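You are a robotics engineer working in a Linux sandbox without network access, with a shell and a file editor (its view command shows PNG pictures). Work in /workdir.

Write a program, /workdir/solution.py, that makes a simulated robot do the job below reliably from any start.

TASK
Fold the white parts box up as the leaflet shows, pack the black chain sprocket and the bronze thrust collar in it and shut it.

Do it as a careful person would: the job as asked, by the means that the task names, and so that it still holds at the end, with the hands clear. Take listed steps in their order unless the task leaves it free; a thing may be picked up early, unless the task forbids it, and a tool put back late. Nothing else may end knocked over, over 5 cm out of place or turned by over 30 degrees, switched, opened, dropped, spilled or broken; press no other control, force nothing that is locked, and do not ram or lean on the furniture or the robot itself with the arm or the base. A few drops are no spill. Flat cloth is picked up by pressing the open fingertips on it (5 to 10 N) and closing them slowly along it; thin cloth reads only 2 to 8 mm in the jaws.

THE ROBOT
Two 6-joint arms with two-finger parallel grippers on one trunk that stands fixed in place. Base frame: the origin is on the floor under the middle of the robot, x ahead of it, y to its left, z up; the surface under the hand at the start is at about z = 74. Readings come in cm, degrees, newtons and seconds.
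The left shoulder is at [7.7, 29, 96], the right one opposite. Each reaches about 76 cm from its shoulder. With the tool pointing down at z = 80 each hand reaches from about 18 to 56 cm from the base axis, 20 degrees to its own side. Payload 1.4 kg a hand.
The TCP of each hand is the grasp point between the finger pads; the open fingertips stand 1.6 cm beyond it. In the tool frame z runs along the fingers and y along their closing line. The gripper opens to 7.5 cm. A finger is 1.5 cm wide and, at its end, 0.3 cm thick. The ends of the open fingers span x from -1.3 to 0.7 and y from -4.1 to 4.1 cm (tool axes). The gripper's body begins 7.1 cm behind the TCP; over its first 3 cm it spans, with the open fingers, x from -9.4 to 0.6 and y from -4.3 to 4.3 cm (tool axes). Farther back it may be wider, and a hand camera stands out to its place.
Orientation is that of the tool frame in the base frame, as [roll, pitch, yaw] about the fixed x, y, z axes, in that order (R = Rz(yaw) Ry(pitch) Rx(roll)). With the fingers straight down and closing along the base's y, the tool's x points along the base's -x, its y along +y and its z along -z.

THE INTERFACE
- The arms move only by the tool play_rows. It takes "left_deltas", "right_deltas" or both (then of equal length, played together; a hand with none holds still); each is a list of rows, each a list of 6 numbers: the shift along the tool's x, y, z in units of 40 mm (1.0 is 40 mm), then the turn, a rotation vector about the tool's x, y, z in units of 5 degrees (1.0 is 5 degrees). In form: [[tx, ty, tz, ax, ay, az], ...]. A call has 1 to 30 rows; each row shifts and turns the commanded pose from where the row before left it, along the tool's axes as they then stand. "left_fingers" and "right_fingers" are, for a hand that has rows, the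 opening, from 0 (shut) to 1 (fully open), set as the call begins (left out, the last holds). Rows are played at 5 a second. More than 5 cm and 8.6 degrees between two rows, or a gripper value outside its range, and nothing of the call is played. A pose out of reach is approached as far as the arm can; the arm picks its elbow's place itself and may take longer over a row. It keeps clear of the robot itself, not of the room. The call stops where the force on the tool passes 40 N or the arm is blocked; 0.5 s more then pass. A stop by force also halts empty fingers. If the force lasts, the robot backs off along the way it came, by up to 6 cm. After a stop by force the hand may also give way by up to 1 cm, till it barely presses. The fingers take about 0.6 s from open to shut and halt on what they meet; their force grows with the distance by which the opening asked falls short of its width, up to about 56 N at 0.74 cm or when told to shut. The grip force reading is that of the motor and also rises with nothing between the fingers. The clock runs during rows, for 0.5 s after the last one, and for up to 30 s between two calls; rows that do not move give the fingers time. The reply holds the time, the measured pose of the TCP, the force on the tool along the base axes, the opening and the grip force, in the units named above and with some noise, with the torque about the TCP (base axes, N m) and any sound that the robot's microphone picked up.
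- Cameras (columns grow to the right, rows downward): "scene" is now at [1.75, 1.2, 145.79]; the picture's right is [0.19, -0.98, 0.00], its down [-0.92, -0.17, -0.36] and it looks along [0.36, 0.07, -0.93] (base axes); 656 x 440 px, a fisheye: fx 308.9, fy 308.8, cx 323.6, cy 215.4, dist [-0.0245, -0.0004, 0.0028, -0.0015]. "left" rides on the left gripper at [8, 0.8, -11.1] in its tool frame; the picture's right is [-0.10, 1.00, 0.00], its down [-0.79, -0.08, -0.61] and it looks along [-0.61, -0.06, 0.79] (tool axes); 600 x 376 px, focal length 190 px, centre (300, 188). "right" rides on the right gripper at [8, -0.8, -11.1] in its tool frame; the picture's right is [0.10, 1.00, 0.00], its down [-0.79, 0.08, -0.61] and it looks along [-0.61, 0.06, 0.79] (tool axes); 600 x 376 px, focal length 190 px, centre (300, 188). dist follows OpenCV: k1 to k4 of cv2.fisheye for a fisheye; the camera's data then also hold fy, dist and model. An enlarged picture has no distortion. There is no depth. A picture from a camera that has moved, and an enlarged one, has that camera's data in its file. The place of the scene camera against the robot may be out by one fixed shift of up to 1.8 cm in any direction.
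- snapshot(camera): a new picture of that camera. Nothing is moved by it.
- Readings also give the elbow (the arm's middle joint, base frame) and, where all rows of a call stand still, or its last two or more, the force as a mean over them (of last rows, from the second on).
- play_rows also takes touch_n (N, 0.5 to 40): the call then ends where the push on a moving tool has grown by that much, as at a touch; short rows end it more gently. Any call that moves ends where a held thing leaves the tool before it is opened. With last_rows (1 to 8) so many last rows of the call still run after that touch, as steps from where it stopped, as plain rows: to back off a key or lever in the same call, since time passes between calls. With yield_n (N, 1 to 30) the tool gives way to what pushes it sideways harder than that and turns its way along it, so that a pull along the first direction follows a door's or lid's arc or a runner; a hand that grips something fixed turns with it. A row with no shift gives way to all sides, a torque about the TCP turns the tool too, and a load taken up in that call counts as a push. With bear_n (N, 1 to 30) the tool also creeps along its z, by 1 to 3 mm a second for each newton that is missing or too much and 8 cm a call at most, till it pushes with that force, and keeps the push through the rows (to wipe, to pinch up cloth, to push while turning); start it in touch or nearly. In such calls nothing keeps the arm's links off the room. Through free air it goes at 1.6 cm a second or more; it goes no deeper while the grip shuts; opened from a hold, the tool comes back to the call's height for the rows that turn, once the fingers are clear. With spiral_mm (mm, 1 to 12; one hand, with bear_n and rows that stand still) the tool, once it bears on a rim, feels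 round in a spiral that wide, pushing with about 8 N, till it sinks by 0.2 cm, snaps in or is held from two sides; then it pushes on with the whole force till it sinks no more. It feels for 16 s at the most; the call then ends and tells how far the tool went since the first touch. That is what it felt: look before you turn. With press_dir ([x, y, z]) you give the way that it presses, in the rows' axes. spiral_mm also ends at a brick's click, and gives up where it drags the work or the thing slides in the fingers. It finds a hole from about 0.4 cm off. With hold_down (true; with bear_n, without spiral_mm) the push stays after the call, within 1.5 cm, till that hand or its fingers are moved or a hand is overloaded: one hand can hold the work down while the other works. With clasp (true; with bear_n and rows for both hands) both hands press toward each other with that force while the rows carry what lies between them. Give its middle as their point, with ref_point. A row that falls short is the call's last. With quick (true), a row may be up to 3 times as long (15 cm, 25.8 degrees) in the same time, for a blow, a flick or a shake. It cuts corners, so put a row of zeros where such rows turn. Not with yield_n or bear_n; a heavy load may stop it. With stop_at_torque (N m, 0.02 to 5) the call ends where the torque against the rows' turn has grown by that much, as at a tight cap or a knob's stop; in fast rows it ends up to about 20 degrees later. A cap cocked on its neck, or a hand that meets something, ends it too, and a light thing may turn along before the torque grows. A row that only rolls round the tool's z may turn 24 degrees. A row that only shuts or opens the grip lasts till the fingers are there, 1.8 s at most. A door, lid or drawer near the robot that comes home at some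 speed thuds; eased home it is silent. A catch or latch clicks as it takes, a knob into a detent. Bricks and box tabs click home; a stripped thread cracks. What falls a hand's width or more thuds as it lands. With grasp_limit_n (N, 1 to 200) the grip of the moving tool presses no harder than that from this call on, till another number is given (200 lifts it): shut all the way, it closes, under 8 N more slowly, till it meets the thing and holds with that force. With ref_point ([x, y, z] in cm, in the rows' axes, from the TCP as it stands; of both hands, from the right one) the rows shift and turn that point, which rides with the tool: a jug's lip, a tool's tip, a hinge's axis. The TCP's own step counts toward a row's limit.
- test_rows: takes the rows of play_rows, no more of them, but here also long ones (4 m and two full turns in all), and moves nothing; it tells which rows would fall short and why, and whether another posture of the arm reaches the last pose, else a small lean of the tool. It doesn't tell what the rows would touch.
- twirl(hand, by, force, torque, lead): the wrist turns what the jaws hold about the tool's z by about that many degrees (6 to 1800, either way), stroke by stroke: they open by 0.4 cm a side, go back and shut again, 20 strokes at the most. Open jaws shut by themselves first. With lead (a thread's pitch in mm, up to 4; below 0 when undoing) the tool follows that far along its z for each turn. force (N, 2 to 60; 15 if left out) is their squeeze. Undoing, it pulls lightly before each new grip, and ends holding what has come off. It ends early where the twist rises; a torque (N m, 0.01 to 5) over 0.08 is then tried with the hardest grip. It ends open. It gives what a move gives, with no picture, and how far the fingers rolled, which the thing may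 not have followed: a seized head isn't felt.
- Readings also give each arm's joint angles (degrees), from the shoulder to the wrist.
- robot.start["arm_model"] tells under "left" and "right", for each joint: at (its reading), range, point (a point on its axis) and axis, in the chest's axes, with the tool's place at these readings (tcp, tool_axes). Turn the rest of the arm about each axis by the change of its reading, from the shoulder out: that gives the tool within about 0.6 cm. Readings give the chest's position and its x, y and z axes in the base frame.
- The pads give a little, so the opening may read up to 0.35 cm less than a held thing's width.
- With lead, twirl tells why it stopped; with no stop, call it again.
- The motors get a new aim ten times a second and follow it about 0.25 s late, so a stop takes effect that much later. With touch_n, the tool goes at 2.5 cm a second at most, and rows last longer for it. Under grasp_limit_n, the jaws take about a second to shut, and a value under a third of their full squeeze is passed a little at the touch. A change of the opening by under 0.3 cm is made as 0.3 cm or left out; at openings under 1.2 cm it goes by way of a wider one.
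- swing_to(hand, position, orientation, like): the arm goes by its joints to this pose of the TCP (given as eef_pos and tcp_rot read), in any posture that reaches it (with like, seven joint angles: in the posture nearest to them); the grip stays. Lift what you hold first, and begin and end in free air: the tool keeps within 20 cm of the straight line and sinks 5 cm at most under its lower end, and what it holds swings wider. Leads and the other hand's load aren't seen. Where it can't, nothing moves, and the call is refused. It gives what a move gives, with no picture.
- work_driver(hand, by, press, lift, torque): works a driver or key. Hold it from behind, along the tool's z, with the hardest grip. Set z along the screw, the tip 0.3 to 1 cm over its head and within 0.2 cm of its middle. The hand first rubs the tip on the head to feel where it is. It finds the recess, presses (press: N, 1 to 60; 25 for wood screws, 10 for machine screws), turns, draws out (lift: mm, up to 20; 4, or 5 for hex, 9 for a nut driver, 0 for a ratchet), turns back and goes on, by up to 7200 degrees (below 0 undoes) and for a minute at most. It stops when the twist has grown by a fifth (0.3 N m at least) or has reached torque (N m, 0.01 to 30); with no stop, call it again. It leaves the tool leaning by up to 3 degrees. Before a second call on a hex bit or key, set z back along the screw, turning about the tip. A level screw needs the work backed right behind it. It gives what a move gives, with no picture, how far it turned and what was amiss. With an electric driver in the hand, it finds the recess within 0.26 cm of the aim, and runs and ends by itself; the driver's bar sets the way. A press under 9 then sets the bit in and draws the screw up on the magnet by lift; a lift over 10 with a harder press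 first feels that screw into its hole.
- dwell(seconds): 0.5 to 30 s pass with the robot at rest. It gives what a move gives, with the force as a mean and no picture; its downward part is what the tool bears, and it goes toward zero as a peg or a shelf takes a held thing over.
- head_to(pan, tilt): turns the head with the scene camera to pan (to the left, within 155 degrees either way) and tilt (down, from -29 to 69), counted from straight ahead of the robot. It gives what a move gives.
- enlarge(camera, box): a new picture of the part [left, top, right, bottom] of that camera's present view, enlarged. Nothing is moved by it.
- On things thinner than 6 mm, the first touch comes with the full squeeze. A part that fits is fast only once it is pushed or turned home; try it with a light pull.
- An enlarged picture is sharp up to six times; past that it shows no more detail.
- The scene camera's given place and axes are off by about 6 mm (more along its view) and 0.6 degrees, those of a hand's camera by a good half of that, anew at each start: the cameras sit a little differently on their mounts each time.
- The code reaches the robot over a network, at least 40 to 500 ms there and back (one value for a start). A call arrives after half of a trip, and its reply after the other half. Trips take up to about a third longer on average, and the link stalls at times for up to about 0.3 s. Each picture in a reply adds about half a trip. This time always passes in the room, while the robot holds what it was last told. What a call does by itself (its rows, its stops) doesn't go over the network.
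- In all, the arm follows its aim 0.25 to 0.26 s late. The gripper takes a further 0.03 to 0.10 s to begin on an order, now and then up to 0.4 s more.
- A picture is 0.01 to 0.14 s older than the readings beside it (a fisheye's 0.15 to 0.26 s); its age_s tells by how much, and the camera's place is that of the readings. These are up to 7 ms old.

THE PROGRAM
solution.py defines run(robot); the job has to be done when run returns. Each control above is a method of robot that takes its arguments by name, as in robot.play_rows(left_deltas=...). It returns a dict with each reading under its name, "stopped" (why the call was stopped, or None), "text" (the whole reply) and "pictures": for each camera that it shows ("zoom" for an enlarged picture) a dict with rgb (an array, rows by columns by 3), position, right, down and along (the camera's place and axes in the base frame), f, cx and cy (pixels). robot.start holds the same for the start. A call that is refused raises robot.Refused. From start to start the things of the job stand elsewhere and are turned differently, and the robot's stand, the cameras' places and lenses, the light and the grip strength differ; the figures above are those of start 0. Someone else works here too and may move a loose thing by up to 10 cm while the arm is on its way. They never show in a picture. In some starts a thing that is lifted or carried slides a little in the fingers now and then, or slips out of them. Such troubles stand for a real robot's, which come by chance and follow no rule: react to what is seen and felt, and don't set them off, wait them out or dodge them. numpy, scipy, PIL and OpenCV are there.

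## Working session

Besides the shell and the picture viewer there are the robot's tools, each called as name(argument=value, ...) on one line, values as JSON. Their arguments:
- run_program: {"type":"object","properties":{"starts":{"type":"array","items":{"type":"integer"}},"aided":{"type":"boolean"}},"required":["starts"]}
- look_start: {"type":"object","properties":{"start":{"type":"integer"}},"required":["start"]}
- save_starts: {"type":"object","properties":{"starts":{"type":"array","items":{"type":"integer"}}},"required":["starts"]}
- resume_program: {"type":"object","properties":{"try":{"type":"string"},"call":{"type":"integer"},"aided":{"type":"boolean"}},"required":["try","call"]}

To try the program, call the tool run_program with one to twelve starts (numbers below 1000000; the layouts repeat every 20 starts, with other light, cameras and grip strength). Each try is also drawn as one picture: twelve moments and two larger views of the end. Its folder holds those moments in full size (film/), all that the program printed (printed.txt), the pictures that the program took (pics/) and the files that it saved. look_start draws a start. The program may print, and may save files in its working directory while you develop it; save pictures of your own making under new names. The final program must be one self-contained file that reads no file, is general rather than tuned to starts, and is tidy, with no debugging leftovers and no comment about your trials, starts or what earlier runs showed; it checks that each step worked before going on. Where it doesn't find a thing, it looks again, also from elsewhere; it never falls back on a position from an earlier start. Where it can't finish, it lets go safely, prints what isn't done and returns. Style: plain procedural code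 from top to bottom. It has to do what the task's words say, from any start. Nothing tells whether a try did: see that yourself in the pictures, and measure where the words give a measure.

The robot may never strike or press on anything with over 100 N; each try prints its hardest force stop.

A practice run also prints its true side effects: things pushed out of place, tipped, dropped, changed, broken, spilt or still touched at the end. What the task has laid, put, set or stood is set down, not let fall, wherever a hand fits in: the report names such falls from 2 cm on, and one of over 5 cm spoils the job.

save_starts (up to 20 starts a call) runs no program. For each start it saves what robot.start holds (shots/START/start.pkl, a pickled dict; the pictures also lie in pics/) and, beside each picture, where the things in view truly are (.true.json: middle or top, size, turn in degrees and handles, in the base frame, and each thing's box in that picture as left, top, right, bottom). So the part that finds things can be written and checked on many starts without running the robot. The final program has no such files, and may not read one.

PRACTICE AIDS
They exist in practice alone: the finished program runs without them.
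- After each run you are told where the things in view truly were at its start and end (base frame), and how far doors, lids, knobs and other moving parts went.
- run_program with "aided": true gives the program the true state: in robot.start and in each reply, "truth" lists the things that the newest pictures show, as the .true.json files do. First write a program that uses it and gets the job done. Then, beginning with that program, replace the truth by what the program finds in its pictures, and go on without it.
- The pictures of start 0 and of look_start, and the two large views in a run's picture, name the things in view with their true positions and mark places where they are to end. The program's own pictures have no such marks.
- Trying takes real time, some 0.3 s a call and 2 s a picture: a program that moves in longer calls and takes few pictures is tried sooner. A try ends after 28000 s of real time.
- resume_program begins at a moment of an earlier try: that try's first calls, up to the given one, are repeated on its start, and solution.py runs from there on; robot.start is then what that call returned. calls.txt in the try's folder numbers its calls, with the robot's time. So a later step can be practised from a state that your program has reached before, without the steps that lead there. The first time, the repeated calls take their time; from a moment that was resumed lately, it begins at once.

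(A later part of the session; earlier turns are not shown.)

```bash
cd /workdir && cat src/e_plan.py src/f_look.py src/g_fold.py
```

```text
# ---------------------------------------------------------------- placing the box within the arms' reach

def room_gap(points):
    """Distance from the robot's own base plate and from the leaflet."""
    plate = np.stack([points[..., 0] - 17, points[..., 2] - 86.5], -1)
    plate = norm(np.maximum(plate, 0)) + np.minimum(plate.max(-1), 0)
    along, behind, up = np.moveaxis((points - S.leaflet.foot) @ S.leaflet.axes, -1, 0)
    return np.minimum(plate, np.maximum(np.maximum(-behind, abs(along) - S.leaflet.half_width), up - 32) - 0.7)


def parts_gap(points):
    """Distance from the parts that lie on the table."""
    gaps = [norm(points - [*part.place, TABLE]) - 2.8 for part in S.parts if not part.packed]
    return np.min(gaps + [np.full(points.shape[:-1], 99)], 0)


def blank_rims(boxes):
    """Points along the blank's edges with the box in each of these places."""
    turns, shifts = panel_frames(np.r_[0, 0, 0, S.x[3:]])[:2]
    rim = (np.einsum("nij,nj->ni", turns[EDGE_PANEL], EDGE) + shifts[EDGE_PANEL])[::4]
    return (spin(2, boxes[:, None, 2]) @ rim[..., None])[..., 0] + np.c_[boxes[:, :2], 0 * boxes[:, 0]][:, None]


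def margins(way, boxes):
    """How easily (1 is enough) the arms take a way's poses with the box in each of these places."""
    turn, shift = spin(2, boxes[:, None, 2]), np.c_[boxes[:, :2], np.full(len(boxes), TABLE)][:, None]
    aims = []
    for arm, poses, _ in way.poses:
        points, R = map(np.array, zip(*poses))
        aims.append(aims_for(arm, (turn @ points[..., None])[..., 0] + shift, turn @ R))
    margin = np.min([slack(arm, q).min(1) / 4 for (arm, _, _), q in zip(way.poses, aims)], 0)
    for group in np.array_split(np.nonzero(margin > 0)[0], len(boxes) // 100 + 1):
        if not len(group):
            continue
        bodies = [balls(arm, q[group], opening) for (arm, _, opening), q in zip(way.poses, aims)]
        gaps = [(np.minimum(room_gap(centres), parts_gap(centres)) - radii).min((1, 2)) for centres, radii in bodies]
        if len(bodies) == 2:
            (a, radii), (b, _) = bodies
            gaps.append((norm(a[:, :, :, None] - b[:, :, None]) - radii[:, None] - radii).min((1, 2, 3)) - 4.5)
        margin[group] = np.minimum(margin[group], np.min(gaps, 0))
    return margin


def blank_margins(boxes):
    """How well (1 is enough) the blank lies on the table and clear of other things in these places."""
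    points = blank_rims(boxes)
    gaps = np.minimum(room_gap(points + [1.5, 0, 0] * (points[..., :1] < 25)), parts_gap(points) - 1.2)
    spine = spin(2, boxes[:, None, 2])[..., :2, :2] @ np.array(mirrored([(7, -17), (7, 27)]))[..., None]
    on_table = spine[..., 0] + boxes[:, None, :2] - [S.table_edge, S.table_end]
    return np.minimum(gaps.min(1), on_table.min((1, 2)))


def ways_to_drag():
    return [SimpleNamespace(arm=arm, R=R, poses=[(arm, [([0, 0, 0], R), ([0, 0, 9], R)], OPEN)])
            for arm in S.arms.values() for R in map(pointing, (0, 90, 180, 270))]


def drag(way, goal):
    """Slides the blank there with the open fingertips pressed on its floor."""
    arm, press = way.arm, 9
    travel(arm, [0, 0, 9], way.R, OPEN)
    look(arm)
    move(arm, [([0, 0, 1.2], way.R)])
    move(arm, [([0, 0, 0.3], way.R)], speed=3, force=[0, 0, -press], rows=3)
    shift = np.r_[goal[:2] - S.x[:2], 0]
    arm.force = 0.6 * press * shift / max(norm(shift), 3) - [0, 0, press]
    S.x[POSE] = goal
    move(arm, [([0, 0, 0.3], way.R)], turn_speed=15)
    move(arm, [([0, 0, 0.3], way.R)], force=[0, 0, -press], rows=2)
    S.x[:2] += spin(2, S.x[2])[:2, :2] @ where(arm)[:2] - shift[:2] / max(norm(shift), 3)
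    move(arm, [([0, 0, 0.6], way.R)], force=[0, 0, 0], rows=2)
    move(arm, [([0, 0, 9], way.R)])
    forget(POSE, [2.2, 2.2, 0.1])
    look(arm)


def station(ways):
    """The best of these ways to do a step, after sliding the box to where there is a good one."""
    for attempt in range(6):
        here = S.x[None, POSE]
        ease = [margins(way, here)[0] for way in ways]
        if min(max(ease), blank_margins(here)[0] + 1.5) > (1 if attempt < 2 else 0.5):
            return ways[np.argmax(ease)]
        boxes = np.stack(np.meshgrid(np.arange(26, 47, 1.5), np.arange(-12, 36, 3.0),
                                     S.x[2] + np.radians(np.arange(-48, 49, 8))), -1).reshape(-1, 3)
        boxes = boxes[(blank_margins(boxes) > 0.7) & (blank_margins((boxes + here) / 2) > min(0, *blank_margins(here)))]
        drags = ways_to_drag()
        reach = np.array([np.minimum(margins(way, boxes), margins(way, here)) for way in drags])
        score = 100 * (reach.max(0) > 0.7) - 0.025 * norm(boxes[:, :2] - here[:, :2]) - 1.5 * abs(boxes[:, 2] - here[:, 2])
        suited = reach.max(0) > 0.7
        for step, weight in zip([ways] + S.next_steps, (1, 0.5, 0.5, 0.5, 0.5)):
            ease = np.max([margins(way, boxes[suited]) for way in step], 0)
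            score[suited] += weight * np.clip(ease, -10 * (step is ways), 2.5)
            suited[suited] = ease > 1.5
        drag(drags[reach[:, score.argmax()].argmax()], boxes[score.argmax()])
    raise Failed("the box can't be brought within reach")


def arrive(ways):
    """The way to do a step, with its hand over its place and the box seen from there."""
    for _ in range(3):
        last = S.way if S.doubt and any(way is S.way for way in ways) else None
        S.way = way = last or station(ways)
        travel(way.arm, *way.ready, OPEN)
        look(way.arm)
        if margins(way, S.x[None, POSE])[0] > 0.45:
            return way
    raise Failed("the box doesn't stay within reach")


# ---------------------------------------------------------------- looking about

HEAD_POSES = ((10, 62), (-10, 55), (30, 68))  # pan and tilt


def picture(camera):
    return make_view(camera, S.robot.snapshot(camera=camera)["pictures"][camera])


def overview(pan, tilt):
    """A picture of the table from the head, with both arms out of the way."""
    for arm in S.arms.values():
        park(arm)
    read(S.robot.head_to(pan=pan, tilt=tilt))
    return picture("scene")


def from_above(view, xs, ys, height=0):
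    """The picture's colours on a level grid over the table, the grid, and where it is in view."""
    points = np.stack(np.meshgrid(xs, ys, TABLE + height, indexing="ij"), -1)[:, :, 0]
    eye, axes, _ = camera_pose(view, S.x)
    pixels = project(view, eye, axes, points)
    colours = cv2.remap(view.rgb, pixels.astype(np.float32), None, cv2.INTER_LINEAR) + 5.0
    return colours, points[..., :2], in_plain_view(view, S.x, eye, points, pixels)


def largest(mask):
    mask = cv2.morphologyEx(mask.astype(np.uint8), cv2.MORPH_OPEN, np.ones((3, 3)))
    _, labels, stats, _ = cv2.connectedComponentsWithStats(mask, connectivity=4)
    if len(stats) < 2:
        raise Failed("the table and the leaflet aren't seen")
    return labels == 1 + stats[1:, cv2.CC_STAT_AREA].argmax()


def survey(view):
    """Finds the table's near and right edges and the leaflet's foot, by their tints beside the blank's."""
    colours, grid, _ = from_above(view, np.arange(8, 85, 0.5), np.arange(-55, 65, 0.5))
    warmth = colours[..., 0] / colours[..., 2]
    warmth /= np.median(warmth[norm(grid - S.x[:2]) < 7])
    wood = largest(warmth > 1.3)
    S.table_edge = np.percentile(grid[wood.argmax(0), 0, 0][wood.sum(0) > 40], 30)
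    S.table_end = np.median(grid[0, wood.argmax(1), 1][wood.sum(1) > 40])
    hull = cv2.convexHull(grid[largest((warmth < 0.87) & (grid[..., 0] > S.table_edge + 10))].astype(np.float32))
    corners = cv2.approxPolyDP(hull, 1.2, True)[:, 0]
    sides = np.roll(corners, -1, axis=0) - corners
    k = np.argmin(sides[:, 1] + corners[:, 0] + sides[:, 0] / 2)
    S.leaflet = SimpleNamespace(foot=np.r_[corners[k] + sides[k] / 2, TABLE], half_width=norm(sides[k]) / 2 + 2,
                                axes=spin(2, np.arctan2(sides[k, 1], sides[k, 0])) @ spin(0, np.radians(-20)))


def find_discs(view, xs, ys):
    """The places of round, dark things of the parts' size on the table, the plainest first."""
    colours, grid, free = from_above(view, xs, ys, 0.5)
    light = np.log(colours)
    across, along = np.meshgrid(*[np.arange(-4.5, 4.6, xs[1] - xs[0])] * 2)
    radius, sector = np.hypot(across, along), np.arctan2(across, along) // (np.pi / 4) % 8

    def mean(image, zone):
        return cv2.filter2D(image, -1, zone / zone.sum(), borderType=cv2.BORDER_REPLICATE)

    inside = [mean(light, (abs(radius - 1.9) < 0.6) & (sector == k)) for k in range(8)]
    around = [mean(light, (abs(radius - 3.4) < 0.6) & (sector == k)) for k in range(8)]
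    contrast = np.sort(np.minimum(np.subtract(around, inside), 1), 0)
    score = (contrast[:2].mean(0) + contrast.mean(0)).max(-1) / 2 * (mean(free * 1.0, radius < 3.2) > 0.9)
    places = []
    while score.max() > 0.22 and len(places) < 3:
        best = grid.reshape(-1, 2)[score.argmax()]
        weight = np.maximum(score - 0.8 * score.max(), 0) * (norm(grid - best) < 2)
        places.append((grid * weight[..., None]).sum((0, 1)) / weight.sum())
        score[norm(grid - best) < 5] = 0
    return places


def find_box(shift, turn):
    """Finds the box from the head, up to so many cm and degrees from where it is thought to be."""
    for pan, tilt in HEAD_POSES:
        view, before = overview(pan, tilt), S.x.copy()
        S.x = search_pose(view, S.x, shift, turn, 1.4, S.doubt)
        forget(POSE, [2, 2, 0.08])
        if see(view, S.doubt):
            S.doubt, S.way = {name: (angle(name) - 15, angle(name) + 15) for name in S.doubt}, None
            return view
        S.x = before
    raise Failed("the box isn't found")


def find_parts():
    """Finds the parts that aren't in the box yet from the head."""
    loose = [part for part in S.parts if not part.packed]
    for pan, tilt in HEAD_POSES:
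        places = find_discs(overview(pan, tilt), np.arange(S.table_edge, 75, 0.4), np.arange(S.table_end, 55, 0.4))
        places = [place for place in places if room_gap(np.r_[place, TABLE]) > 1 and norm(place - S.x[:2]) > 9]
        if len(places) >= len(loose):
            for part, place in zip(loose, sorted(places[:len(loose)], key=lambda place: place[1])):
                part.place = place
            return
    raise Failed("a part isn't found")


def look(arm):
    """Finds the box and the angles of the creases in doubt in a new picture of this hand's camera."""
    if not see(picture(arm.hand), S.doubt):
        raise Failed("the box isn't seen")
    S.doubt = {}


def calibrate(arm):
    """Learns how a hand and its camera are off their readings, by looking at the blank in several ways."""
    side, found = -arm.sign, 0
    middle = np.array([31, side * np.clip(side * S.x[1], -2, 28), TABLE + 10])
    for shift, turn, lean, towards in (([0, 3, 3], 0, 0, 0), ([3, 6, 0], -70, 15, 180), ([-1, 0, 0], 15, 20, 90),
                                       ([-2, 5, -2], -80, 15, 0)):
        glide(arm, aims_for(arm, middle + np.multiply(shift, [1, side, 1]),
                            pointing(180 + side * turn, lean, side * towards)), opening=OPEN)
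        view = picture(arm.hand)
        fit_fingertips(view)
        found += see(view, {}, roughly=found < 2)
    park(arm)
    if found < 2:
        raise Failed(f"the {arm.hand} hand's camera doesn't make out the blank")


def get_ready(robot):
    """Finds the things on the table and calibrates both hands."""
    S.robot, S.arms = robot, {hand: make_arm(robot.start, hand) for hand in HANDS}
    S.safe_height, S.table_edge, S.next_steps, S.doubt, S.way = 8, 10, [], {}, None
    read(robot.start)
    start_estimate(38, 15, 0)
    for arm in S.arms.values():
        swing(arm, parked(arm, 0))
    survey(find_box(22, 180))
    S.parts = [SimpleNamespace(place=None, packed=False) for _ in range(2)]
    find_parts()
    for arm in S.arms.values():
        calibrate(arm)


# ---------------------------------------------------------------- folding flaps that lie on the table

KEPT = 0.59  # the share of a bend that a crease keeps when it has been held for some seconds
MOST_LEAN = 42
PINCH_LEAN = -12


def arc(start, end, step=5.5):
    return np.linspace(start, end, int(abs(end - start) / step) + 2)


def expect(name, degrees):
    """Notes about where a crease should now rest, and that the box may have shifted."""
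    S.x[SLOT[name]] = np.radians(degrees)
    loosen(POSE, [0.75, 0.75, 0.03])


def leaning(work, lean):
    """The tool with its fingers closing across the crease and its top leaning inwards."""
    return pointing(work.heading, lean, np.degrees(np.arctan2(-work.out[1], -work.out[0])))


def slope(work, degrees):
    return work.out * np.cos(np.radians(degrees)) + [0, 0, np.sin(np.radians(degrees))]


def pinned(work, inside, lean, opening, up=0):
    """The pose with the inner fingertip on the card, that far inside the crease."""
    point = work.origin - inside * work.out + [0, 0, 2 * HALF_CARD + up]
    return point + slope(work, lean) * opening / 2, leaning(work, lean)


def on_flap(work, radius, degrees):
    """The pose with the fingers along the flap."""
    return work.origin + [0, 0, HALF_CARD] + radius * slope(work, degrees), leaning(work, degrees - 90)


def ways_to_fold(name, low_only=False):
    """Each hand and heading that might work across this flap's crease."""
    _, at, out, outline = PANELS[name]
    ways, out = [], np.array([*out, 0.0])
    for arm in S.arms.values():
        for heading in (90, 270) if out[0] else (0, 180):
            work = SimpleNamespace(arm=arm, name=name, heading=heading, out=out,
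                                   origin=np.array([*at, 0]) + [0, 22 * (name[0] == "wing"), 0],
                                   length=((np.array(outline) - at) @ out[:2]).max())
            poses = [pinned(work, 1, -7, OPEN), pinned(work, 2, -3, OPEN, 10), pinned(work, 1, MOST_LEAN, 6.5)]
            if not low_only:
                poses += [on_flap(work, r, 90 + PINCH_LEAN) for r in (2, 8)] + [pinned(work, 4.4, 32, 1.5)]
                poses += [on_flap(work, 2.5, 90 + MOST_LEAN), round_edge(work, 22)[0]]
            work.poses, work.ready = [(arm, poses, 6)], poses[1]
            ways.append(work)
    return ways


def pin(work, inside, lean, force):
    """Sets the open fingers across the flap and presses the inner one on the card."""
    move(work.arm, [pinned(work, inside, lean, OPEN, up) for up in (6, 1)], opening=OPEN)
    move(work.arm, [pinned(work, inside, lean, OPEN)], speed=3, force=[0, 0, -force], rows=6)


def prise(work):
    """Pins the blank with one fingertip and levers a low flap up by its edge with the other."""
    arm, start = work.arm, angle(work.name)
    reach = work.length * np.cos(np.radians(start))
    inside, lean = OPEN - 0.55 - reach, np.interp(start, [0, 15], [-5, -1])
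    pin(work, inside, lean, 23)
    move(arm, [pinned(work, inside, lean, OPEN - 0.55)], rows=4, opening=0, grasp_limit_n=10)
    gap = max(arm.opening, work.length + 0.5)
    inside = gap - reach
    move(arm, [pinned(work, inside, 4, gap - 0.1)], turn_speed=5)
    move(arm, [pinned(work, inside, x, gap - x / 60) for x in arc(4, MOST_LEAN)], force=[0, 0, -19])
    move(arm, [pinned(work, inside, 36, OPEN)], opening=OPEN, force=[0, 0, -4], rows=3)
    move(arm, [pinned(work, inside, 15, OPEN, 4)], force=[0, 0, 0])
    expect(work.name, 25)


def round_edge(work, degrees):
    """The pose with the fingers round the edge of a flap at this angle, their opening and their depth."""
    R, edge = leaning(work, PINCH_LEAN), on_flap(work, work.length, degrees)[0]
    depth = np.clip(edge[2] - 1, 1, 2.3)
    gap = depth * np.tan(np.radians(90 + PINCH_LEAN - degrees)) + 0.4
    return (edge + depth * R[:, 2] - slope(work, PINCH_LEAN) * gap / 2, R), gap + 2, depth


def bend(work):
    """Pinches a raised flap by its edge and bends it well over."""
    (tips, R), opening, depth = round_edge(work, angle(work.name))
    arm, radius = work.arm, work.length - depth
    move(arm, [(tips - (depth + 2) * R[:, 2], R), (tips, R)], opening=opening)
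    move(arm, [(tips, R)], opening=0, rows=4, grasp_limit_n=20)
    move(arm, [on_flap(work, radius, x) for x in arc(90 + PINCH_LEAN, 90 + MOST_LEAN)],
         force=[0, 0, -4], opening=0, grasp_limit_n=45)
    move(arm, [on_flap(work, radius, x) for x in arc(90 + MOST_LEAN, 90 + PINCH_LEAN)], force=[0, 0, 0])
    move(arm, [on_flap(work, radius, 90 + PINCH_LEAN)], opening=4, rows=2)
    move(arm, [on_flap(work, work.length + 1, 90 + PINCH_LEAN)])
    expect(work.name, 68)


def press_over(work, top):
    """Pins the blank with one fingertip, closes the other over a standing flap and holds it bent."""
    arm = work.arm
    inside = min(OPEN - 0.8 - work.length * np.cos(np.radians(angle(work.name))), 4.5)
    pin(work, inside, 0, 16)
    for degrees, lean, rows in ((90, 15, 3), (122, 32, 3), (top, 32, 30), (122, 32, 3), (70, 10, 3)):
        a, b = np.radians([degrees, lean])
        gap = inside * np.cos(b) + work.length * np.cos(a - b)
        if degrees > 90 + lean:
            gap = (inside * np.sin(a) + HALF_CARD * (1 + np.cos(a))) / np.sin(a - b)
        move(arm, [pinned(work, inside, lean, gap)], opening=gap - 0.2, rows=rows, grasp_limit_n=30)
    move(arm, [pinned(work, inside, 10, gap, 0.5), pinned(work, inside, 0, gap, 6)], force=[0, 0, 0])
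    expect(work.name, KEPT * top)


def fold_flap(ways, goal):
    """Raises a flap off the table and overbends it until it stays at about the goal."""
    name, top = ways[0].name, None
    for _ in range(9):
        work = arrive(ways)
        if angle(name) > goal - 4:
            return
        S.doubt = {name: (0, 120)}
        if angle(name) < 19:
            prise(work)
        elif angle(name) < 56:
            bend(work)
        else:
            top = min(top + (goal - angle(name)) / KEPT if top else goal / KEPT, 172)
            press_over(work, top)
        S.doubt = {name: (0, angle(name) + 20)}
    raise Failed(f"the {name} won't stay up")
```

```bash
cd /workdir && cat src/h_two.py src/k_pack.py src/m_steps.py src/n_main.py dev/dbg0.py dev/dbg1.py; cat dry.py ck.py tr.sh tmp/v2.py
```

```text
# ---------------------------------------------------------------- folding with one hand while the other holds the blank

def on_panel(name, point, angles):
    """A point of the flat blank and its panel's axes, in the box frame, with creases at these angles."""
    x = np.r_[0, 0, 0, S.x[3:]]
    for crease, degrees in angles.items():
        x[SLOT[crease]] = np.radians(degrees)
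    turn, shift = (frames[NAMES.index(name)] for frames in panel_frames(x)[:2])
    return turn @ point + shift - [0, 0, TABLE], turn


def with_holder(work, held, free, v, lean):
    """Ways to take the poses held while the other hand presses on the blank at v, leaning towards +v."""
    ways = []
    for heading in (0, 180):
        hold = np.array([0, v, 2 * HALF_CARD]) + 2 * pointing(heading)[:, 0], pointing(heading, lean, 90)
        holder = [hold] * len(held) + [over(hold)] * len(free)
        way = SimpleNamespace(**vars(work), hold=hold, ready=free[0])
        way.poses = [(work.arm, held + free, 3.5), (other(work.arm), holder, 0)]
        ways.append(way)
    return ways


def over(pose):
    """The pose drawn back along the fingers until they clear the walls."""
    point, R = pose
    return point - R[:, 2] * (8 - point[2]) / -R[2, 2], R


def hold_blank(way):
    holder = other(way.arm)
    travel(holder, *over(way.hold), 0, alone=False)
    move(holder, [(way.hold[0] + [0, 0, 1], way.hold[1])])
    move(holder, [way.hold], speed=3, force=[0, 0, -12], rows=4)


def release_blank(way):
    move(other(way.arm), [(way.hold[0] + [0, 0, 0.5], way.hold[1])], force=[0, 0, 0], rows=2)
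    move(other(way.arm), [over(way.hold)])
    park(other(way.arm))


EAR_START = 32  # closing the open fingers at this angle takes a straight ear along


def on_ear(work, degrees, up=0):
    """The pose with the fingers astride the ear's top edge."""
    _, s, t = work.name
    angles = {work.name: degrees, ("side", s): angle(("side", s)) if angle(("side", s)) > 60 else 87}
    point, turn = on_panel(work.name, [s * (11.3 + up), t * 11.1, 0], angles)
    x, z = np.array([0, work.facing, 0]), np.array([-s, 0, 0])
    return point, turn @ np.c_[x, np.cross(z, x), z]


def ways_to_turn(ear):
    ways = []
    for arm in S.arms.values():
        for facing in (-1, 1):
            work = SimpleNamespace(arm=arm, name=ear, facing=facing)
            held, free = [on_ear(work, x) for x in (EAR_START, 90, 150)], [on_ear(work, x, 6) for x in (EAR_START, 90)]
            ways += with_holder(work, held, free, *((20, 10) if ear[2] < 0 else (-10.5, -30)))
    return ways


def fold_ear(ways, goal):
    """Turns an ear in by its top edge and overbends it until it stays at about the goal."""
    name, top = ways[0].name, None
    for _ in range(4):
        way = arrive(ways)
        arm = way.arm
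        if angle(name) > goal - 7:
            return
        start = max(angle(name), EAR_START)
        top = min(top + goal - angle(name), 152) if top else goal / KEPT
        S.doubt = {name: (0, 115)}
        hold_blank(way)
        move(arm, [on_ear(way, start, up) for up in (6, 3, 0)], opening=OPEN if start < 60 else 4)
        move(arm, [on_ear(way, start)], opening=0, rows=4, grasp_limit_n=20)
        move(arm, [on_ear(way, x) for x in arc(start, top, 7.5)], turn_speed=40, rows=(top - start) // 7.5 + 27)
        move(arm, [on_ear(way, x) for x in arc(top, goal, 7.5)], turn_speed=40)
        move(arm, [on_ear(way, goal)], opening=3.5, rows=2)
        move(arm, [on_ear(way, goal, 6)])
        release_blank(way)
        expect(name, goal)
    raise Failed(f"the {name} won't stay in")


def behind(work, angles, lean, opening=0):
    """The pose with the inner fingertip behind a panel that is being rolled over, near its end."""
    edge = on_panel(work.name, [0, work.end, -HALF_CARD], angles)[0]
    tilt = sum(angles.values())
    downward = -slope(work, max(tilt, 103 + lean))
    point = edge + downward * min(work.depth, (edge[2] - 0.35) / max(-downward[2], 0.01))
    return point + slope(work, lean) * (opening / 2 + 0.25 * (tilt < 180 + lean)), leaning(work, lean)


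def rolled(front, roll):
    return {"front": front, "top": roll / 2, "inner": roll / 2}


def astride(work, roll, up=0):
    """The pose and opening with one fingertip on the upright front wall and one on the inner wall."""
    inner = on_panel("inner", [0, work.end + work.depth, -HALF_CARD], rolled(90, roll))[0]
    outer = np.array([0, -7.8, 5.69 - 5.36 + work.depth])
    _, across, rise = inner - outer
    return ((inner + outer) / 2 + [0, 0, up], leaning(work, -np.degrees(np.arctan2(rise, across)))), norm(inner - outer)


def ways_to_roll():
    ways = []
    for arm in S.arms.values():
        for heading in (0, 180):
            work = SimpleNamespace(arm=arm, name="inner", heading=heading, out=np.array([0, -1.0, 0]), end=-19.2, depth=2.2)
            held = [behind(work, rolled(*x), -40, 3.5) for x in ((0, 30), (40, 50), (90, 100))] + [astride(work, 160)[0]]
            ways += with_holder(work, held, [([0, -14, 10], leaning(work, -15)), over(held[0])] + [astride(work, 180, up)[0] for up in (0, 6)], 1.2, 32)
    return ways


def roll_front(ways):
    """Raises the front wall and rolls the inner wall down over the ears until its tabs click."""
    way = arrive(ways)
    arm = way.arm
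    start = rolled(angle("front"), angle("top") + angle("inner"))
    hold_blank(way)
    point, R = behind(way, start, -40)
    move(arm, [(point + [0, -4, 4], R), (point + [0, -1.5, 0], R)], opening=0)
    for states, opening in ((((15, 36), (40, 50)), 0), (((52, 60),), 1.5), (((65, 70),), 3), (((85, 88), (90, 100)), 4.6)):
        move(arm, [behind(way, rolled(*x), -40, opening) for x in states], opening=opening, speed=4, grasp_limit_n=25)
    for roll in (115, 135, 160):
        pose, opening = astride(way, roll)
        move(arm, [pose], opening=opening, speed=4, rows=3)
    release_blank(way)
    move(arm, [astride(way, 180)[0]], opening=0, rows=8, grasp_limit_n=200)
    move(arm, [astride(way, 180)[0]], opening=3, rows=3)
    move(arm, [astride(way, 180, 6)[0]])
    for name in ("front", "top", "inner"):
        expect(name, 90)


# ---------------------------------------------------------------- handling the parts

HUB_GRIP = 0.5  # the fingertips' height for taking a part by its hub, just over its flange


def grips(arm, places):
    """The least leaning way to hold a part that suits all these places: a tool orientation for each."""
    points = np.array([[[*place, TABLE + height] for place in places] for height in (HUB_GRIP, 9)])
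    back = [np.degrees(np.arctan2(*(arm.base[:2] - place)[::-1])) for place in places]
    for lean in range(0, 46, 5):
        for turn in (0, 20, -20, 45, -45, 70, -70):
            R = np.array([pointing(x + turn, lean, x + turn) for x in back])
            q = aims_for(arm, points, np.stack([R, R]))
            centres, radii = balls(arm, q, OPEN)
            if slack(arm, q).min() > 5 and (room_gap(centres) - radii).min() > 1.6:
                return R
    raise Failed("a part is out of reach")


def take(arm, part, R):
    """Looks at a part from near by, takes it by its hub and lifts it a little."""
    travel(arm, *to_box(np.r_[part.place, TABLE + 9], R), OPEN)
    for height in (6, HUB_GRIP):
        places = find_discs(picture(arm.hand), *(part.place[:, None] + np.arange(-9, 9, 0.2)))
        places = [place for place in places if norm(place - part.place) < 4]
        if not places:
            raise Failed("a part isn't where it was")
        part.place = places[0]
        point, turn = to_box(np.r_[part.place, TABLE + height], R)
        move(arm, [(np.r_[point[:2], max(height, 3)], turn), (point, turn)], speed=6)
    miss = where(arm) - point
    move(arm, [(point - miss * (norm(miss) > 0.3), turn)], opening=0, rows=5, grasp_limit_n=45)
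    move(arm, [(point + [0, 0, 1.5], turn)], speed=5)
    check_grip(arm)


def check_grip(arm):
    if not 1.8 < arm.opening < 5.8:
        raise Failed("the part isn't in the fingers")


def set_down(arm, point, R):
    """Lowers the part in the fingers until it bears on what lies at this point, and lets go."""
    move(arm, [(point + [0, 0, HUB_GRIP + 1], R)], speed=6)
    move(arm, [(point + [0, 0, HUB_GRIP], R)], speed=3, force=[0, 0, -3], rows=3)
    check_grip(arm)
    move(arm, [(point + [0, 0, HUB_GRIP], R)], force=[0, 0, 0], opening=arm.opening + 1.4, rows=3)
    move(arm, [(point + [0, 0, 9], R)])


def put_aside():
    """Moves the parts to the right, off the blank's way and within easy reach."""
    arm = S.arms["right"]
    spots = np.stack(np.meshgrid(np.arange(S.table_edge + 6, 52), np.arange(max(S.table_end + 6, -33), -10)), -1).reshape(-1, 2)
    spots = spots[abs(norm(spots - arm.base[:2]) - 34) < 11]
    for part, second in (S.parts, S.parts[::-1]):
        rim = blank_rims(S.x[None, POSE])[0, :, :2]
        free = spots[(norm(spots - second.place) > 9) & (norm(spots[:, None] - rim).min(1) > 6)]
        worth = norm(free - [33, 10]) - 0.15 * norm(free - part.place)
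        upright = grips(arm, [part.place])[0, 2, 2] < -0.999
        if len(free) and not (upright and norm(part.place - [33, 10]) > worth.max() - 3):
            spot = free[worth.argmax()]
            start, end = grips(arm, [part.place, spot])
            take(arm, part, start)
            move(arm, [to_box(np.r_[part.place, TABLE + 2.7], start), to_box(np.r_[spot, TABLE + 2.7], end)], speed=12)
            set_down(arm, *to_box(np.r_[spot, TABLE], end))
            part.place = spot


def folding_steps():
    """Each step's function, the ways to do it and the angle at which its flap is to rest."""
    steps = [(fold_flap, ways_to_fold("inner", low_only=True), 17)]
    steps += [(fold_flap, ways_to_fold(("side", s)), 86) for s in (1, -1)]
    steps += [(fold_ear, ways_to_turn(("ear", s, t)), 85) for t in (-1, 1) for s in (-1, 1)]
    steps += [(roll_front, ways_to_roll())]
    steps += [(fold_flap, ways_to_fold(("wing", s)), 95) for s in (1, -1)]
    return steps + [(fold_flap, ways_to_fold("flap"), 101)]


def let_go():
    """Eases both hands off whatever they touch and parks them."""
    for arm in sorted(S.arms.values(), key=lambda arm: arm.force[2], reverse=True):
        point, R = pose_at(arm, arm.aim)
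        if point[2] < TABLE + S.safe_height - 0.5:
            try:
                move(arm, [to_box(point, R)], opening=max(arm.opening + 1, 3), force=[0, 0, 0], rows=3)
                move(arm, [to_box(point - R[:, 2] * min(4, TABLE + S.safe_height - point[2]), R)])
                rise(arm, S.safe_height + 1)
            except Failed as trouble:
                print(trouble)
        swing(arm, parked(arm, 0))


def attempt(step, *arguments):
    """Does a step; where it goes wrong, lets go, finds everything anew and tries again."""
    for tries_left in (3, 2, 1, 0):
        try:
            return step(*arguments)
        except Failed as trouble:
            if not tries_left:
                raise
            print(f"{trouble}; trying again")
            let_go()
            find_box(12, 30)
            find_parts()
import pickle, time, json
np.set_printoptions(precision=2, suppress=True, linewidth=200)
def overlay(view,x,good=None,k=2):
    e=edges_in_view(view,x); im=cv2.resize(view.rgb[:,:,::-1],None,fx=k,fy=k,interpolation=cv2.INTER_CUBIC)
    for i in np.where(e.seen)[0]:
        cv2.circle(im,tuple(((e.pixels[i]+0.5)*k*4-2).round().astype(int).tolist()),5,(0,200,0) if good is None or good[i] else (0,0,255),-1,shift=2)
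    return im
import sys, base64, zlib
LOG=[]; CALLS=[0]
class Counting:
    def __init__(s,r): s.r=r; s.Refused=r.Refused; s.start=r.start
    def __getattr__(s,n):
        def f(**k):
            CALLS[0]+=1; r=getattr(s.r,n)(**k)
            if 'truth' in r: S.truth={t['name']:t for t in r['truth']}
            return r
        return f
_read=read
def read(reply):
    for l in reply['text'].split('\n'):
        if not l.startswith(('left_','right_','chest','head','time_s','left joints','right joints','stops so far')): trace('  >>',l[:200])
    S.time=reply['time_s']; S.grip={h:reply[h+'_gripper_force'] for h in HANDS}
    if 'out of reach' in reply['text']: trace('SHORT ROW')
    return _read(reply)
TN={'front':'front wall','top':'wall top','inner':'inner wall','back':'back wall','lid':'lid','flap':'lid flap'}
for s,a in ((-1,'left'),(1,'right')):
    TN['side',s]=a+' side'; TN['wing',s]=a+' lid wing'; TN['ear',s,-1]=a+' front ear'; TN['ear',s,1]=a+' back ear'
def short(n): return n if isinstance(n,str) else n[0][0]+''.join('-+'[k>0] for k in n[1:])
def true_x():
    x=S.x.copy(); T=getattr(S,'truth',{}); b=T.get('white parts box')
    for n,t in TN.items():
        if 'white parts box '+t in T: x[SLOT[n]]=np.radians(T['white parts box '+t]['now'])
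    if b: x[:3]=b['centre'][0],b['centre'][1],np.radians(b['yaw'])
    else:
        _,_,ax,pv=panel_frames(np.r_[0,0,0,x[3:]])
        for n in ('back','front','lid','inner','flap'):
            t=T.get('white parts box '+TN[n])
            if t:
                k=NAMES.index(n); x[2]=np.arctan2(t['axis'][1],t['axis'][0])-np.arctan2(ax[k][1],ax[k][0]); x[:2]=t['pivot'][:2]-(spin(2,x[2])@pv[k])[:2]; break
    if x[SLOT['front']]<0.8 and 'white parts box wall top' in T and 'white parts box inner wall' in T: x[SLOT['inner']]+=x[SLOT['top']]; x[SLOT['top']]=0
    x[2]=S.x[2]+(x[2]-S.x[2]+np.pi)%(2*np.pi)-np.pi
    return x
def state():
    T=getattr(S,'truth',{}); b=T.get('white parts box')
    return ' '.join(f"{short(n)}={T['white parts box '+t]['now']:.0f}" for n,t in TN.items() if 'white parts box '+t in T and abs(T['white parts box '+t]['now'])>1.5)+(f" B{b['centre']},{b['yaw']:.0f},{b['tilt']}" if b else '')
TRACE=open('trace.txt','w')
def trace(*a): print(*a,file=TRACE,flush=True)
def say(tag,out=False):
    trace('==',f'{S.time:.0f} #{CALLS[0]}',tag,state())
    if out: print(f'{S.time:.0f} #{CALLS[0]}',tag,state())
def savelog(): pickle.dump((S.arms,LOG,S.table_edge),open('log.pkl','wb'))
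_play=play
def play(arm,aims,**k):
    try: r=None; _play(arm,aims,**k); r=True
    except Failed as e: r=False; err=e
    f=sys._getframe(1)
    while f.f_code.co_name in('move','glide','<listcomp>'): f=f.f_back
    at=k.get('at',TIP); aim=(pose_at(arm,arm.aim,at)[0]-[S.x[0],S.x[1],TABLE])@spin(2,S.x[2])
    trace(f'#{CALLS[0]} {f.f_code.co_name}:{f.f_lineno-f.f_code.co_firstlineno}',arm.hand[0],aim.round(1),'d',(where(arm,at)-aim).round(1),'F',(arm.felt@spin(2,S.x[2])).round(),f'op {arm.opening:.2f} g {S.grip[arm.hand]:.0f}','' if r else 'STOP',state())
    if not r: raise err
_see=see
def see(view,creases,roughly=False):
    x0,c0=S.x.copy(),S.cov.copy(); t=time.time(); ok=_see(view,creases,roughly); xt=true_x(); d=S.x-xt; LOG.append((view,x0.copy(),c0.copy(),creases,xt,roughly))
    wrong={short(n):round(float(np.degrees(d[SLOT[n]])),1) for n in NAMES[1:] if abs(d[SLOT[n]])>0.035}
    msg=f"  look {len(LOG)-1} #{CALLS[0]} {view.name[0]} ok={ok} {S.good.sum() if ok else 0}/{S.share if ok else 0:.2f} dpose {d[:2].round(1)} {np.degrees(d[2]):.1f} {wrong} {time.time()-t:.1f}s "+state(); trace(msg)
    if AIDED and (not ok or norm(d[:2])>3 or abs(d[2])>0.08 or abs(d[CREASES]).max()>0.12):
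        trace('VISION RESET'); S.x,S.cov=x0,c0; S.x[:17]=xt[:17]; S.x[PLAY]=0; forget(POSE,[.3,.3,.02]); forget(CREASES,.02); forget(PLAY,0.003)
        S.x,S.cov,_,S.good=fit(view,S.x,S.x,S.cov,(8,5,3,2)); S.share=0; return True
    return ok
AIDED=True
def wrap(name):
    f=globals()[name]
    def g(*a,**k):
        r=f(*a,**k); say(name+' '+' '.join(short(x.name) + ' '+x.arm.hand[0] if hasattr(x,'name') and hasattr(x,'arm') else str(np.round(x,1)) for x in a if hasattr(x,'name') or isinstance(x,(int,float,np.ndarray)))); return r
    globals()[name]=g
for n in 'drag prise bend press_over fold_ear roll_front let_go'.split():
    if n in globals(): wrap(n)
def zoom(cen=(0,0,3),size=110):
    if not hasattr(S,'scene'): S.scene=make_view('scene',S.robot.snapshot(camera='scene')['pictures']['scene'])
    q=project(S.scene,S.scene.p,S.scene.R,to_room(cen,np.eye(3))[0])
    S.robot.enlarge(camera='scene',box=[int(q[0]-size/2),int(q[1]-size/2),int(q[0]+size/2),int(q[1]+size/2)])
def checkpoint(tag):
    keep={k:v for k,v in vars(S).items() if k not in('robot','scene','seen','way')}
    pickle.dump((keep,CALLS[0]),open(f'ck_{tag}.pkl','wb')); say('CHECKPOINT '+tag); savelog()
def restore(robot,blob):
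    keep,CALLS[0]=pickle.loads(zlib.decompress(base64.b64decode(blob))); vars(S).update(keep); S.robot=Counting(robot); S.way=None; read(robot.start)
def begin(robot):
    global T0; T0=time.time()
    try:
        get_ready(Counting(robot))
        P=[S.truth[k]['centre'][:2] for k in ('black chain sprocket','bronze thrust collar') if k in getattr(S,'truth',{})]
        trace('room',S.table_edge,S.table_end,S.leaflet.foot,S.leaflet.half_width,S.leaflet.axes[:,0],[p.place for p in S.parts],P)
        for h in HANDS: trace("mount",S.x[MOUNT[h]][6:9],np.degrees(S.x[MOUNT[h]][9:]),np.degrees(S.x[MOUNT[h]][:6]))
        attempt(put_aside); trace('parts',[p.place for p in S.parts]); checkpoint('0')
    finally: savelog()
def resync(robot, blob, call):
    restore(robot, blob); CALLS[0] = call; S.next_steps=[]
    for arm in S.arms.values(): del arm.sent
    read(robot.start)
    for arm in S.arms.values():
        p, R = forward(arm, arm.q)[2:]
        swing(arm, inverse(arm, p + [0, 0, 1], R))
    S.robot.snapshot(camera='scene'); read(S.robot.dwell(seconds=0.5)); S.x[:17] = true_x()[:17]
def do_steps(first=0,last=99):
    steps=folding_steps()
    try:
        for k,(do,ways,*goal) in enumerate(steps):
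            if first<=k<last:
                S.next_steps=[step[1] for step in steps[k+1:]]; attempt(do,ways,*goal); S.next_steps=[]; checkpoint(str(k+1))
    finally: savelog()

def finish(body):
    try: body()
    except Failed as e: print('FAILED',e)
    say('end',True); print('real',round(time.time()-T0))
T0=time.time()
# offline dry run: usage dry.py START [steps-expression]; ideal robot, no vision
import sys,json,pickle,glob,time,traceback
src=''.join(open(f).read() for f in sorted(glob.glob('src/[a-y]_*.py'))); exec(compile(src,'SRC','exec'))
np.set_printoptions(precision=1,suppress=True,linewidth=200)
n=int(sys.argv[1]); st=pickle.load(open(f'shots/{n}/start.pkl','rb')); T={}
for c in ['scene','left','right']:
    for t in json.load(open(f'shots/{n}/pics/000_{c}.true.json'))['things']: T[t['name']]=t
LAY=[(39,14.9,6),(43.1,10.2,0),(40.1,18.2,12),(38.8,12.5,9),(31.2,20.8,-15),(38.7,28.8,0),(39.1,4.6,0),(43.4,20.4,14),(30,4,19),(32.4,17.6,30),(40.4,20.8,7),(28.4,18.3,-17),(40.9,16.2,-27),(39.6,19.6,-4),(32.9,12.2,-37),(31.9,14.1,25),(41.6,17.3,23),(30.7,15.1,-17),(28.8,29.9,-160),(33.8,5.4,-4)]
S.arms={h:make_arm(st,h) for h in HANDS}; read(dict(st,stopped=None)); x,y,a=LAY[n]; start_estimate(x,y,np.radians(a)); S.safe_height=8; S.next_steps=[]
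try: R=json.load(open('tmp/room.json'))[str(n)]
except Exception: R=dict(edge=min(25,x-8),foot=[{0:65,8:48,6:51}.get(n,57),25],yaw=-90,parts=[T[k]['centre'][:2] for k in ('black chain sprocket','bronze thrust collar') if k in T])
S.table_edge=R['edge']; S.table_end=R['end']; S.leaflet=SimpleNamespace(foot=np.array([*R['foot'],TABLE]),axes=spin(2,np.radians(R['yaw']+90))@spin(1,np.radians(15))@spin(2,-np.pi/2),half_width=22)
S.parts=[SimpleNamespace(name='part%d'%i,place=np.array(p),packed=False) for i,p in enumerate(R['parts'])]
CLOCK=[0,0]; LAST=[None]
def panel_gap(c,r):
    turns,shifts=panel_frames(S.x)[:2]; out={}
    for k,nm in enumerate(NAMES):
        if abs(turns[k][2,2])>.99 and shifts[k][2]<TABLE+.5 and turns[k][2,2]>0: continue
        p=(c-shifts[k])@turns[k]; o=np.array(PANELS[nm][3]); s=np.roll(o,-1,0)-o; w=s[:,::-1]*[1,-1]/norm(s)[:,None]
        b=np.maximum((p[...,:2]@w.T-(o*w).sum(1)).max(-1),0); out[nm]=(np.hypot(b,p[...,2])-r-.15).min()
    return out
def play(arm,aims,opening=None,force=None,at=TIP,**o):
    if opening is not None: arm.opening=max(opening,.2)
    if opening==0 and o.get('grasp_limit_n')==12: arm.opening=6.7
    Q=np.array(aims); Qt=Q+sag(arm,Q); c,r=balls(arm,Qt,arm.opening); c2,r2=balls(other(arm),other(arm).aim,other(arm).opening)
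    w=[(norm(c[:,:,None]-c2)-r[:,None]-r2).min(),(room_gap(c)-r).min(),slack(arm,Q).min(),(c[:,2:,2]-r[2:]).min()-TABLE]
    f=sys._getframe(1)
    while f.f_code.co_name in('move','glide','<listcomp>','pin','travel','rise','park'): f=f.f_back
    mine=f.f_locals.get('way',f.f_locals.get('work')); nm=getattr(mine,'name',None)
    skip=[k for k in NAMES if nm in lineage(k) or k in lineage(nm)[:3]*(nm in('inner','lid','flap'))] if nm and mine.arm is arm else []
    hit={k:round(float(g),1) for k,g in panel_gap(c,r).items() if g<0 and k not in skip and f.f_code.co_name!='drag'}
    if w[0]<5 or w[1]<.7 or w[2]<1 or w[3]<0 or hit: print('  TIGHT',f.f_code.co_name,f.f_lineno-f.f_code.co_firstlineno,arm.hand[0],'arms/room/joint/table',np.round(w,1),hit)
    arm.aim=arm.sent=arm.q=Q[-1]; CLOCK[0]+=0.2*len(Q)+0.8*(1+(len(Q)-1)//30); CLOCK[1]+=1; return True
def look(arm): CLOCK[0]+=.6; S.doubt={}
S.doubt={}; S.way=None
def picture(c): return None
def find_discs(v,xs,ys): return [np.array([xs.mean(),ys.mean()])]
def see(*a,**k): return True
def fit_fingertips(v): pass
def check_grip(a): a.opening=2.8
def wrap(name):
    f=globals()[name]
    def g(*a,**k):
        t=time.time(); r=f(*a,**k)
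        if name=='drag': print('  drag',a[0].arm.hand[0],'to',S.x[:2],np.degrees(S.x[2]).round())
        elif name=='station': LAST[0]=r; CLOCK[0]+=time.time()-t
        else: print(f'{CLOCK[0]:.0f}s {CLOCK[1]}',name,getattr(a[0][0],'name','') if a else '',LAST[0] and LAST[0].arm.hand[0],f'cpu {time.time()-t:.1f}')
        return r
    globals()[name]=g
for k in 'drag station fold_flap fold_ear roll_front raise_back shut_lid'.split():
    if k in globals(): wrap(k)
_prise=prise
def prise(work):
    _prise(work)
    if work.name=='inner': S.x[SLOT['inner']]=np.radians(18)
def why(ways,box):
    box=np.array([[box[0],box[1],np.radians(box[2])]]); turn,shift=spin(2,box[0,2]),np.r_[box[0,:2],TABLE]
    for way in sorted(ways,key=lambda w:-margins(w,box)[0])[:4]:
        out=[]; B=[]
        for arm,poses,op in way.poses:
            p,R=map(np.array,zip(*poses)); q=aims_for(arm,p@turn.T+shift,turn@R); sl=slack(arm,q); k=sl.argmin(); room=np.degrees(np.minimum(q[k]-arm.limits[:,0],arm.limits[:,1]-q[k]))
            c,r=balls(arm,q,op); B.append(c); out.append(f'{arm.hand[0]} slack {sl.min():.0f}@{k} J{room.argmin()+1 if room.min()<=sl.min()+.01 else "str"} room {(room_gap(c)-r).min():.1f}')
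        if len(B)==2: g=(norm(B[0][:,:,None]-B[1][:,None])-r[:,None]-r).min((1,2)); out.append(f'gap {g}')
        print('   ',*out)
def survey(ways):
    boxes=np.stack(np.meshgrid(np.arange(26,47,1.5),np.arange(-12,36,3.),np.radians(np.arange(-48,49,8))),-1).reshape(-1,3); P,S.parts=S.parts,[]; boxes=boxes[blank_margins(boxes)>.7]; S.parts=P
    m=np.max([margins(w,boxes) for w in ways],0); o=m.argmax(); print('  n>1',(m>1).sum(),'of',len(m),'best',boxes[o,:2],np.degrees(boxes[o,2]).round(),m[o].round(1)); return boxes,m
for arm in S.arms.values(): arm.aim=arm.sent=arm.q=parked(arm,0)
for arm in S.arms.values(): calibrate(arm)
put_aside(); print('parts',[np.round(p).tolist() for p in R['parts']],[p.place.round().tolist() for p in S.parts],round(CLOCK[0]))
exec(sys.argv[2] if len(sys.argv)>2 else open('tmp/steps.py').read())
# usage: ck.py RUN tag  -> prints BLOB assignment for embedding
import sys,glob,zlib,base64,pickle
f=glob.glob(f'runs/{int(sys.argv[1]):03d}_*/**/ck_{sys.argv[2]}.pkl',recursive=True)[0]; b=open(f,'rb').read()
print('BLOB=%r'%base64.b64encode(zlib.compress(b))); print('call',pickle.loads(b)[1],f,file=sys.stderr)
#!/bin/bash
# tr.sh RUN START FROM TO  : trace lines between call numbers
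awk -v a=$3 -v b=$4 '{ if (match($0,/#[0-9]+/)) n=substr($0,RSTART+1,RLENGTH-1)+0; if (n>=a && n<=b) print }' runs/$(printf %03d $1)_start$2/trace.txt | sed 's/  */ /g; s/\[ /[/g; s/ \]/]/g; s/\. / /g; s/\.\]/]/g' | cut -c1-${5:-170}
import sys,json,pickle,glob,time
src=''.join(open(f).read() for f in sorted(glob.glob('src/[a-y]_*.py'))); exec(compile(src,'SRC','exec')); exec(open('dev/dbg0.py').read())
S.arms,LOG,S.table_edge=pickle.load(open(glob.glob(f'runs/{int(sys.argv[1]):03d}_start{sys.argv[2]}/log.pkl')[0],'rb')); ims=[]
for k in map(int,sys.argv[3].split(',')):
    v,x0,c0,cr,xt,ro=LOG[k]; S.x,S.cov=x0.copy(),c0.copy(); ok=see(v,cr,ro); d=S.x-xt
    print(k,ok,S.good.sum() if ok else 0,round(S.share,2) if ok else 0,'start',(x0-xt)[:2].round(1),np.degrees((x0-xt)[2]).round(1),'end',d[:2].round(1),np.degrees(d[2]).round(1),{n:(round(angle(n)),round(np.degrees(xt[SLOT[n]]))) for n in NAMES[1:] if abs(d[SLOT[n]])>.05})
    ims.append(overlay(v,S.x,S.good if ok else None,1))
H=max(i.shape[0] for i in ims); ims=[cv2.copyMakeBorder(i[:,:600],0,H-i.shape[0],0,0,0) for i in ims]; ims+=[ims[0]*0]*(len(ims)%2)
cv2.imwrite('tmp/a.png',np.vstack([np.hstack(ims[i:i+2]) for i in range(0,len(ims),2)]))
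```

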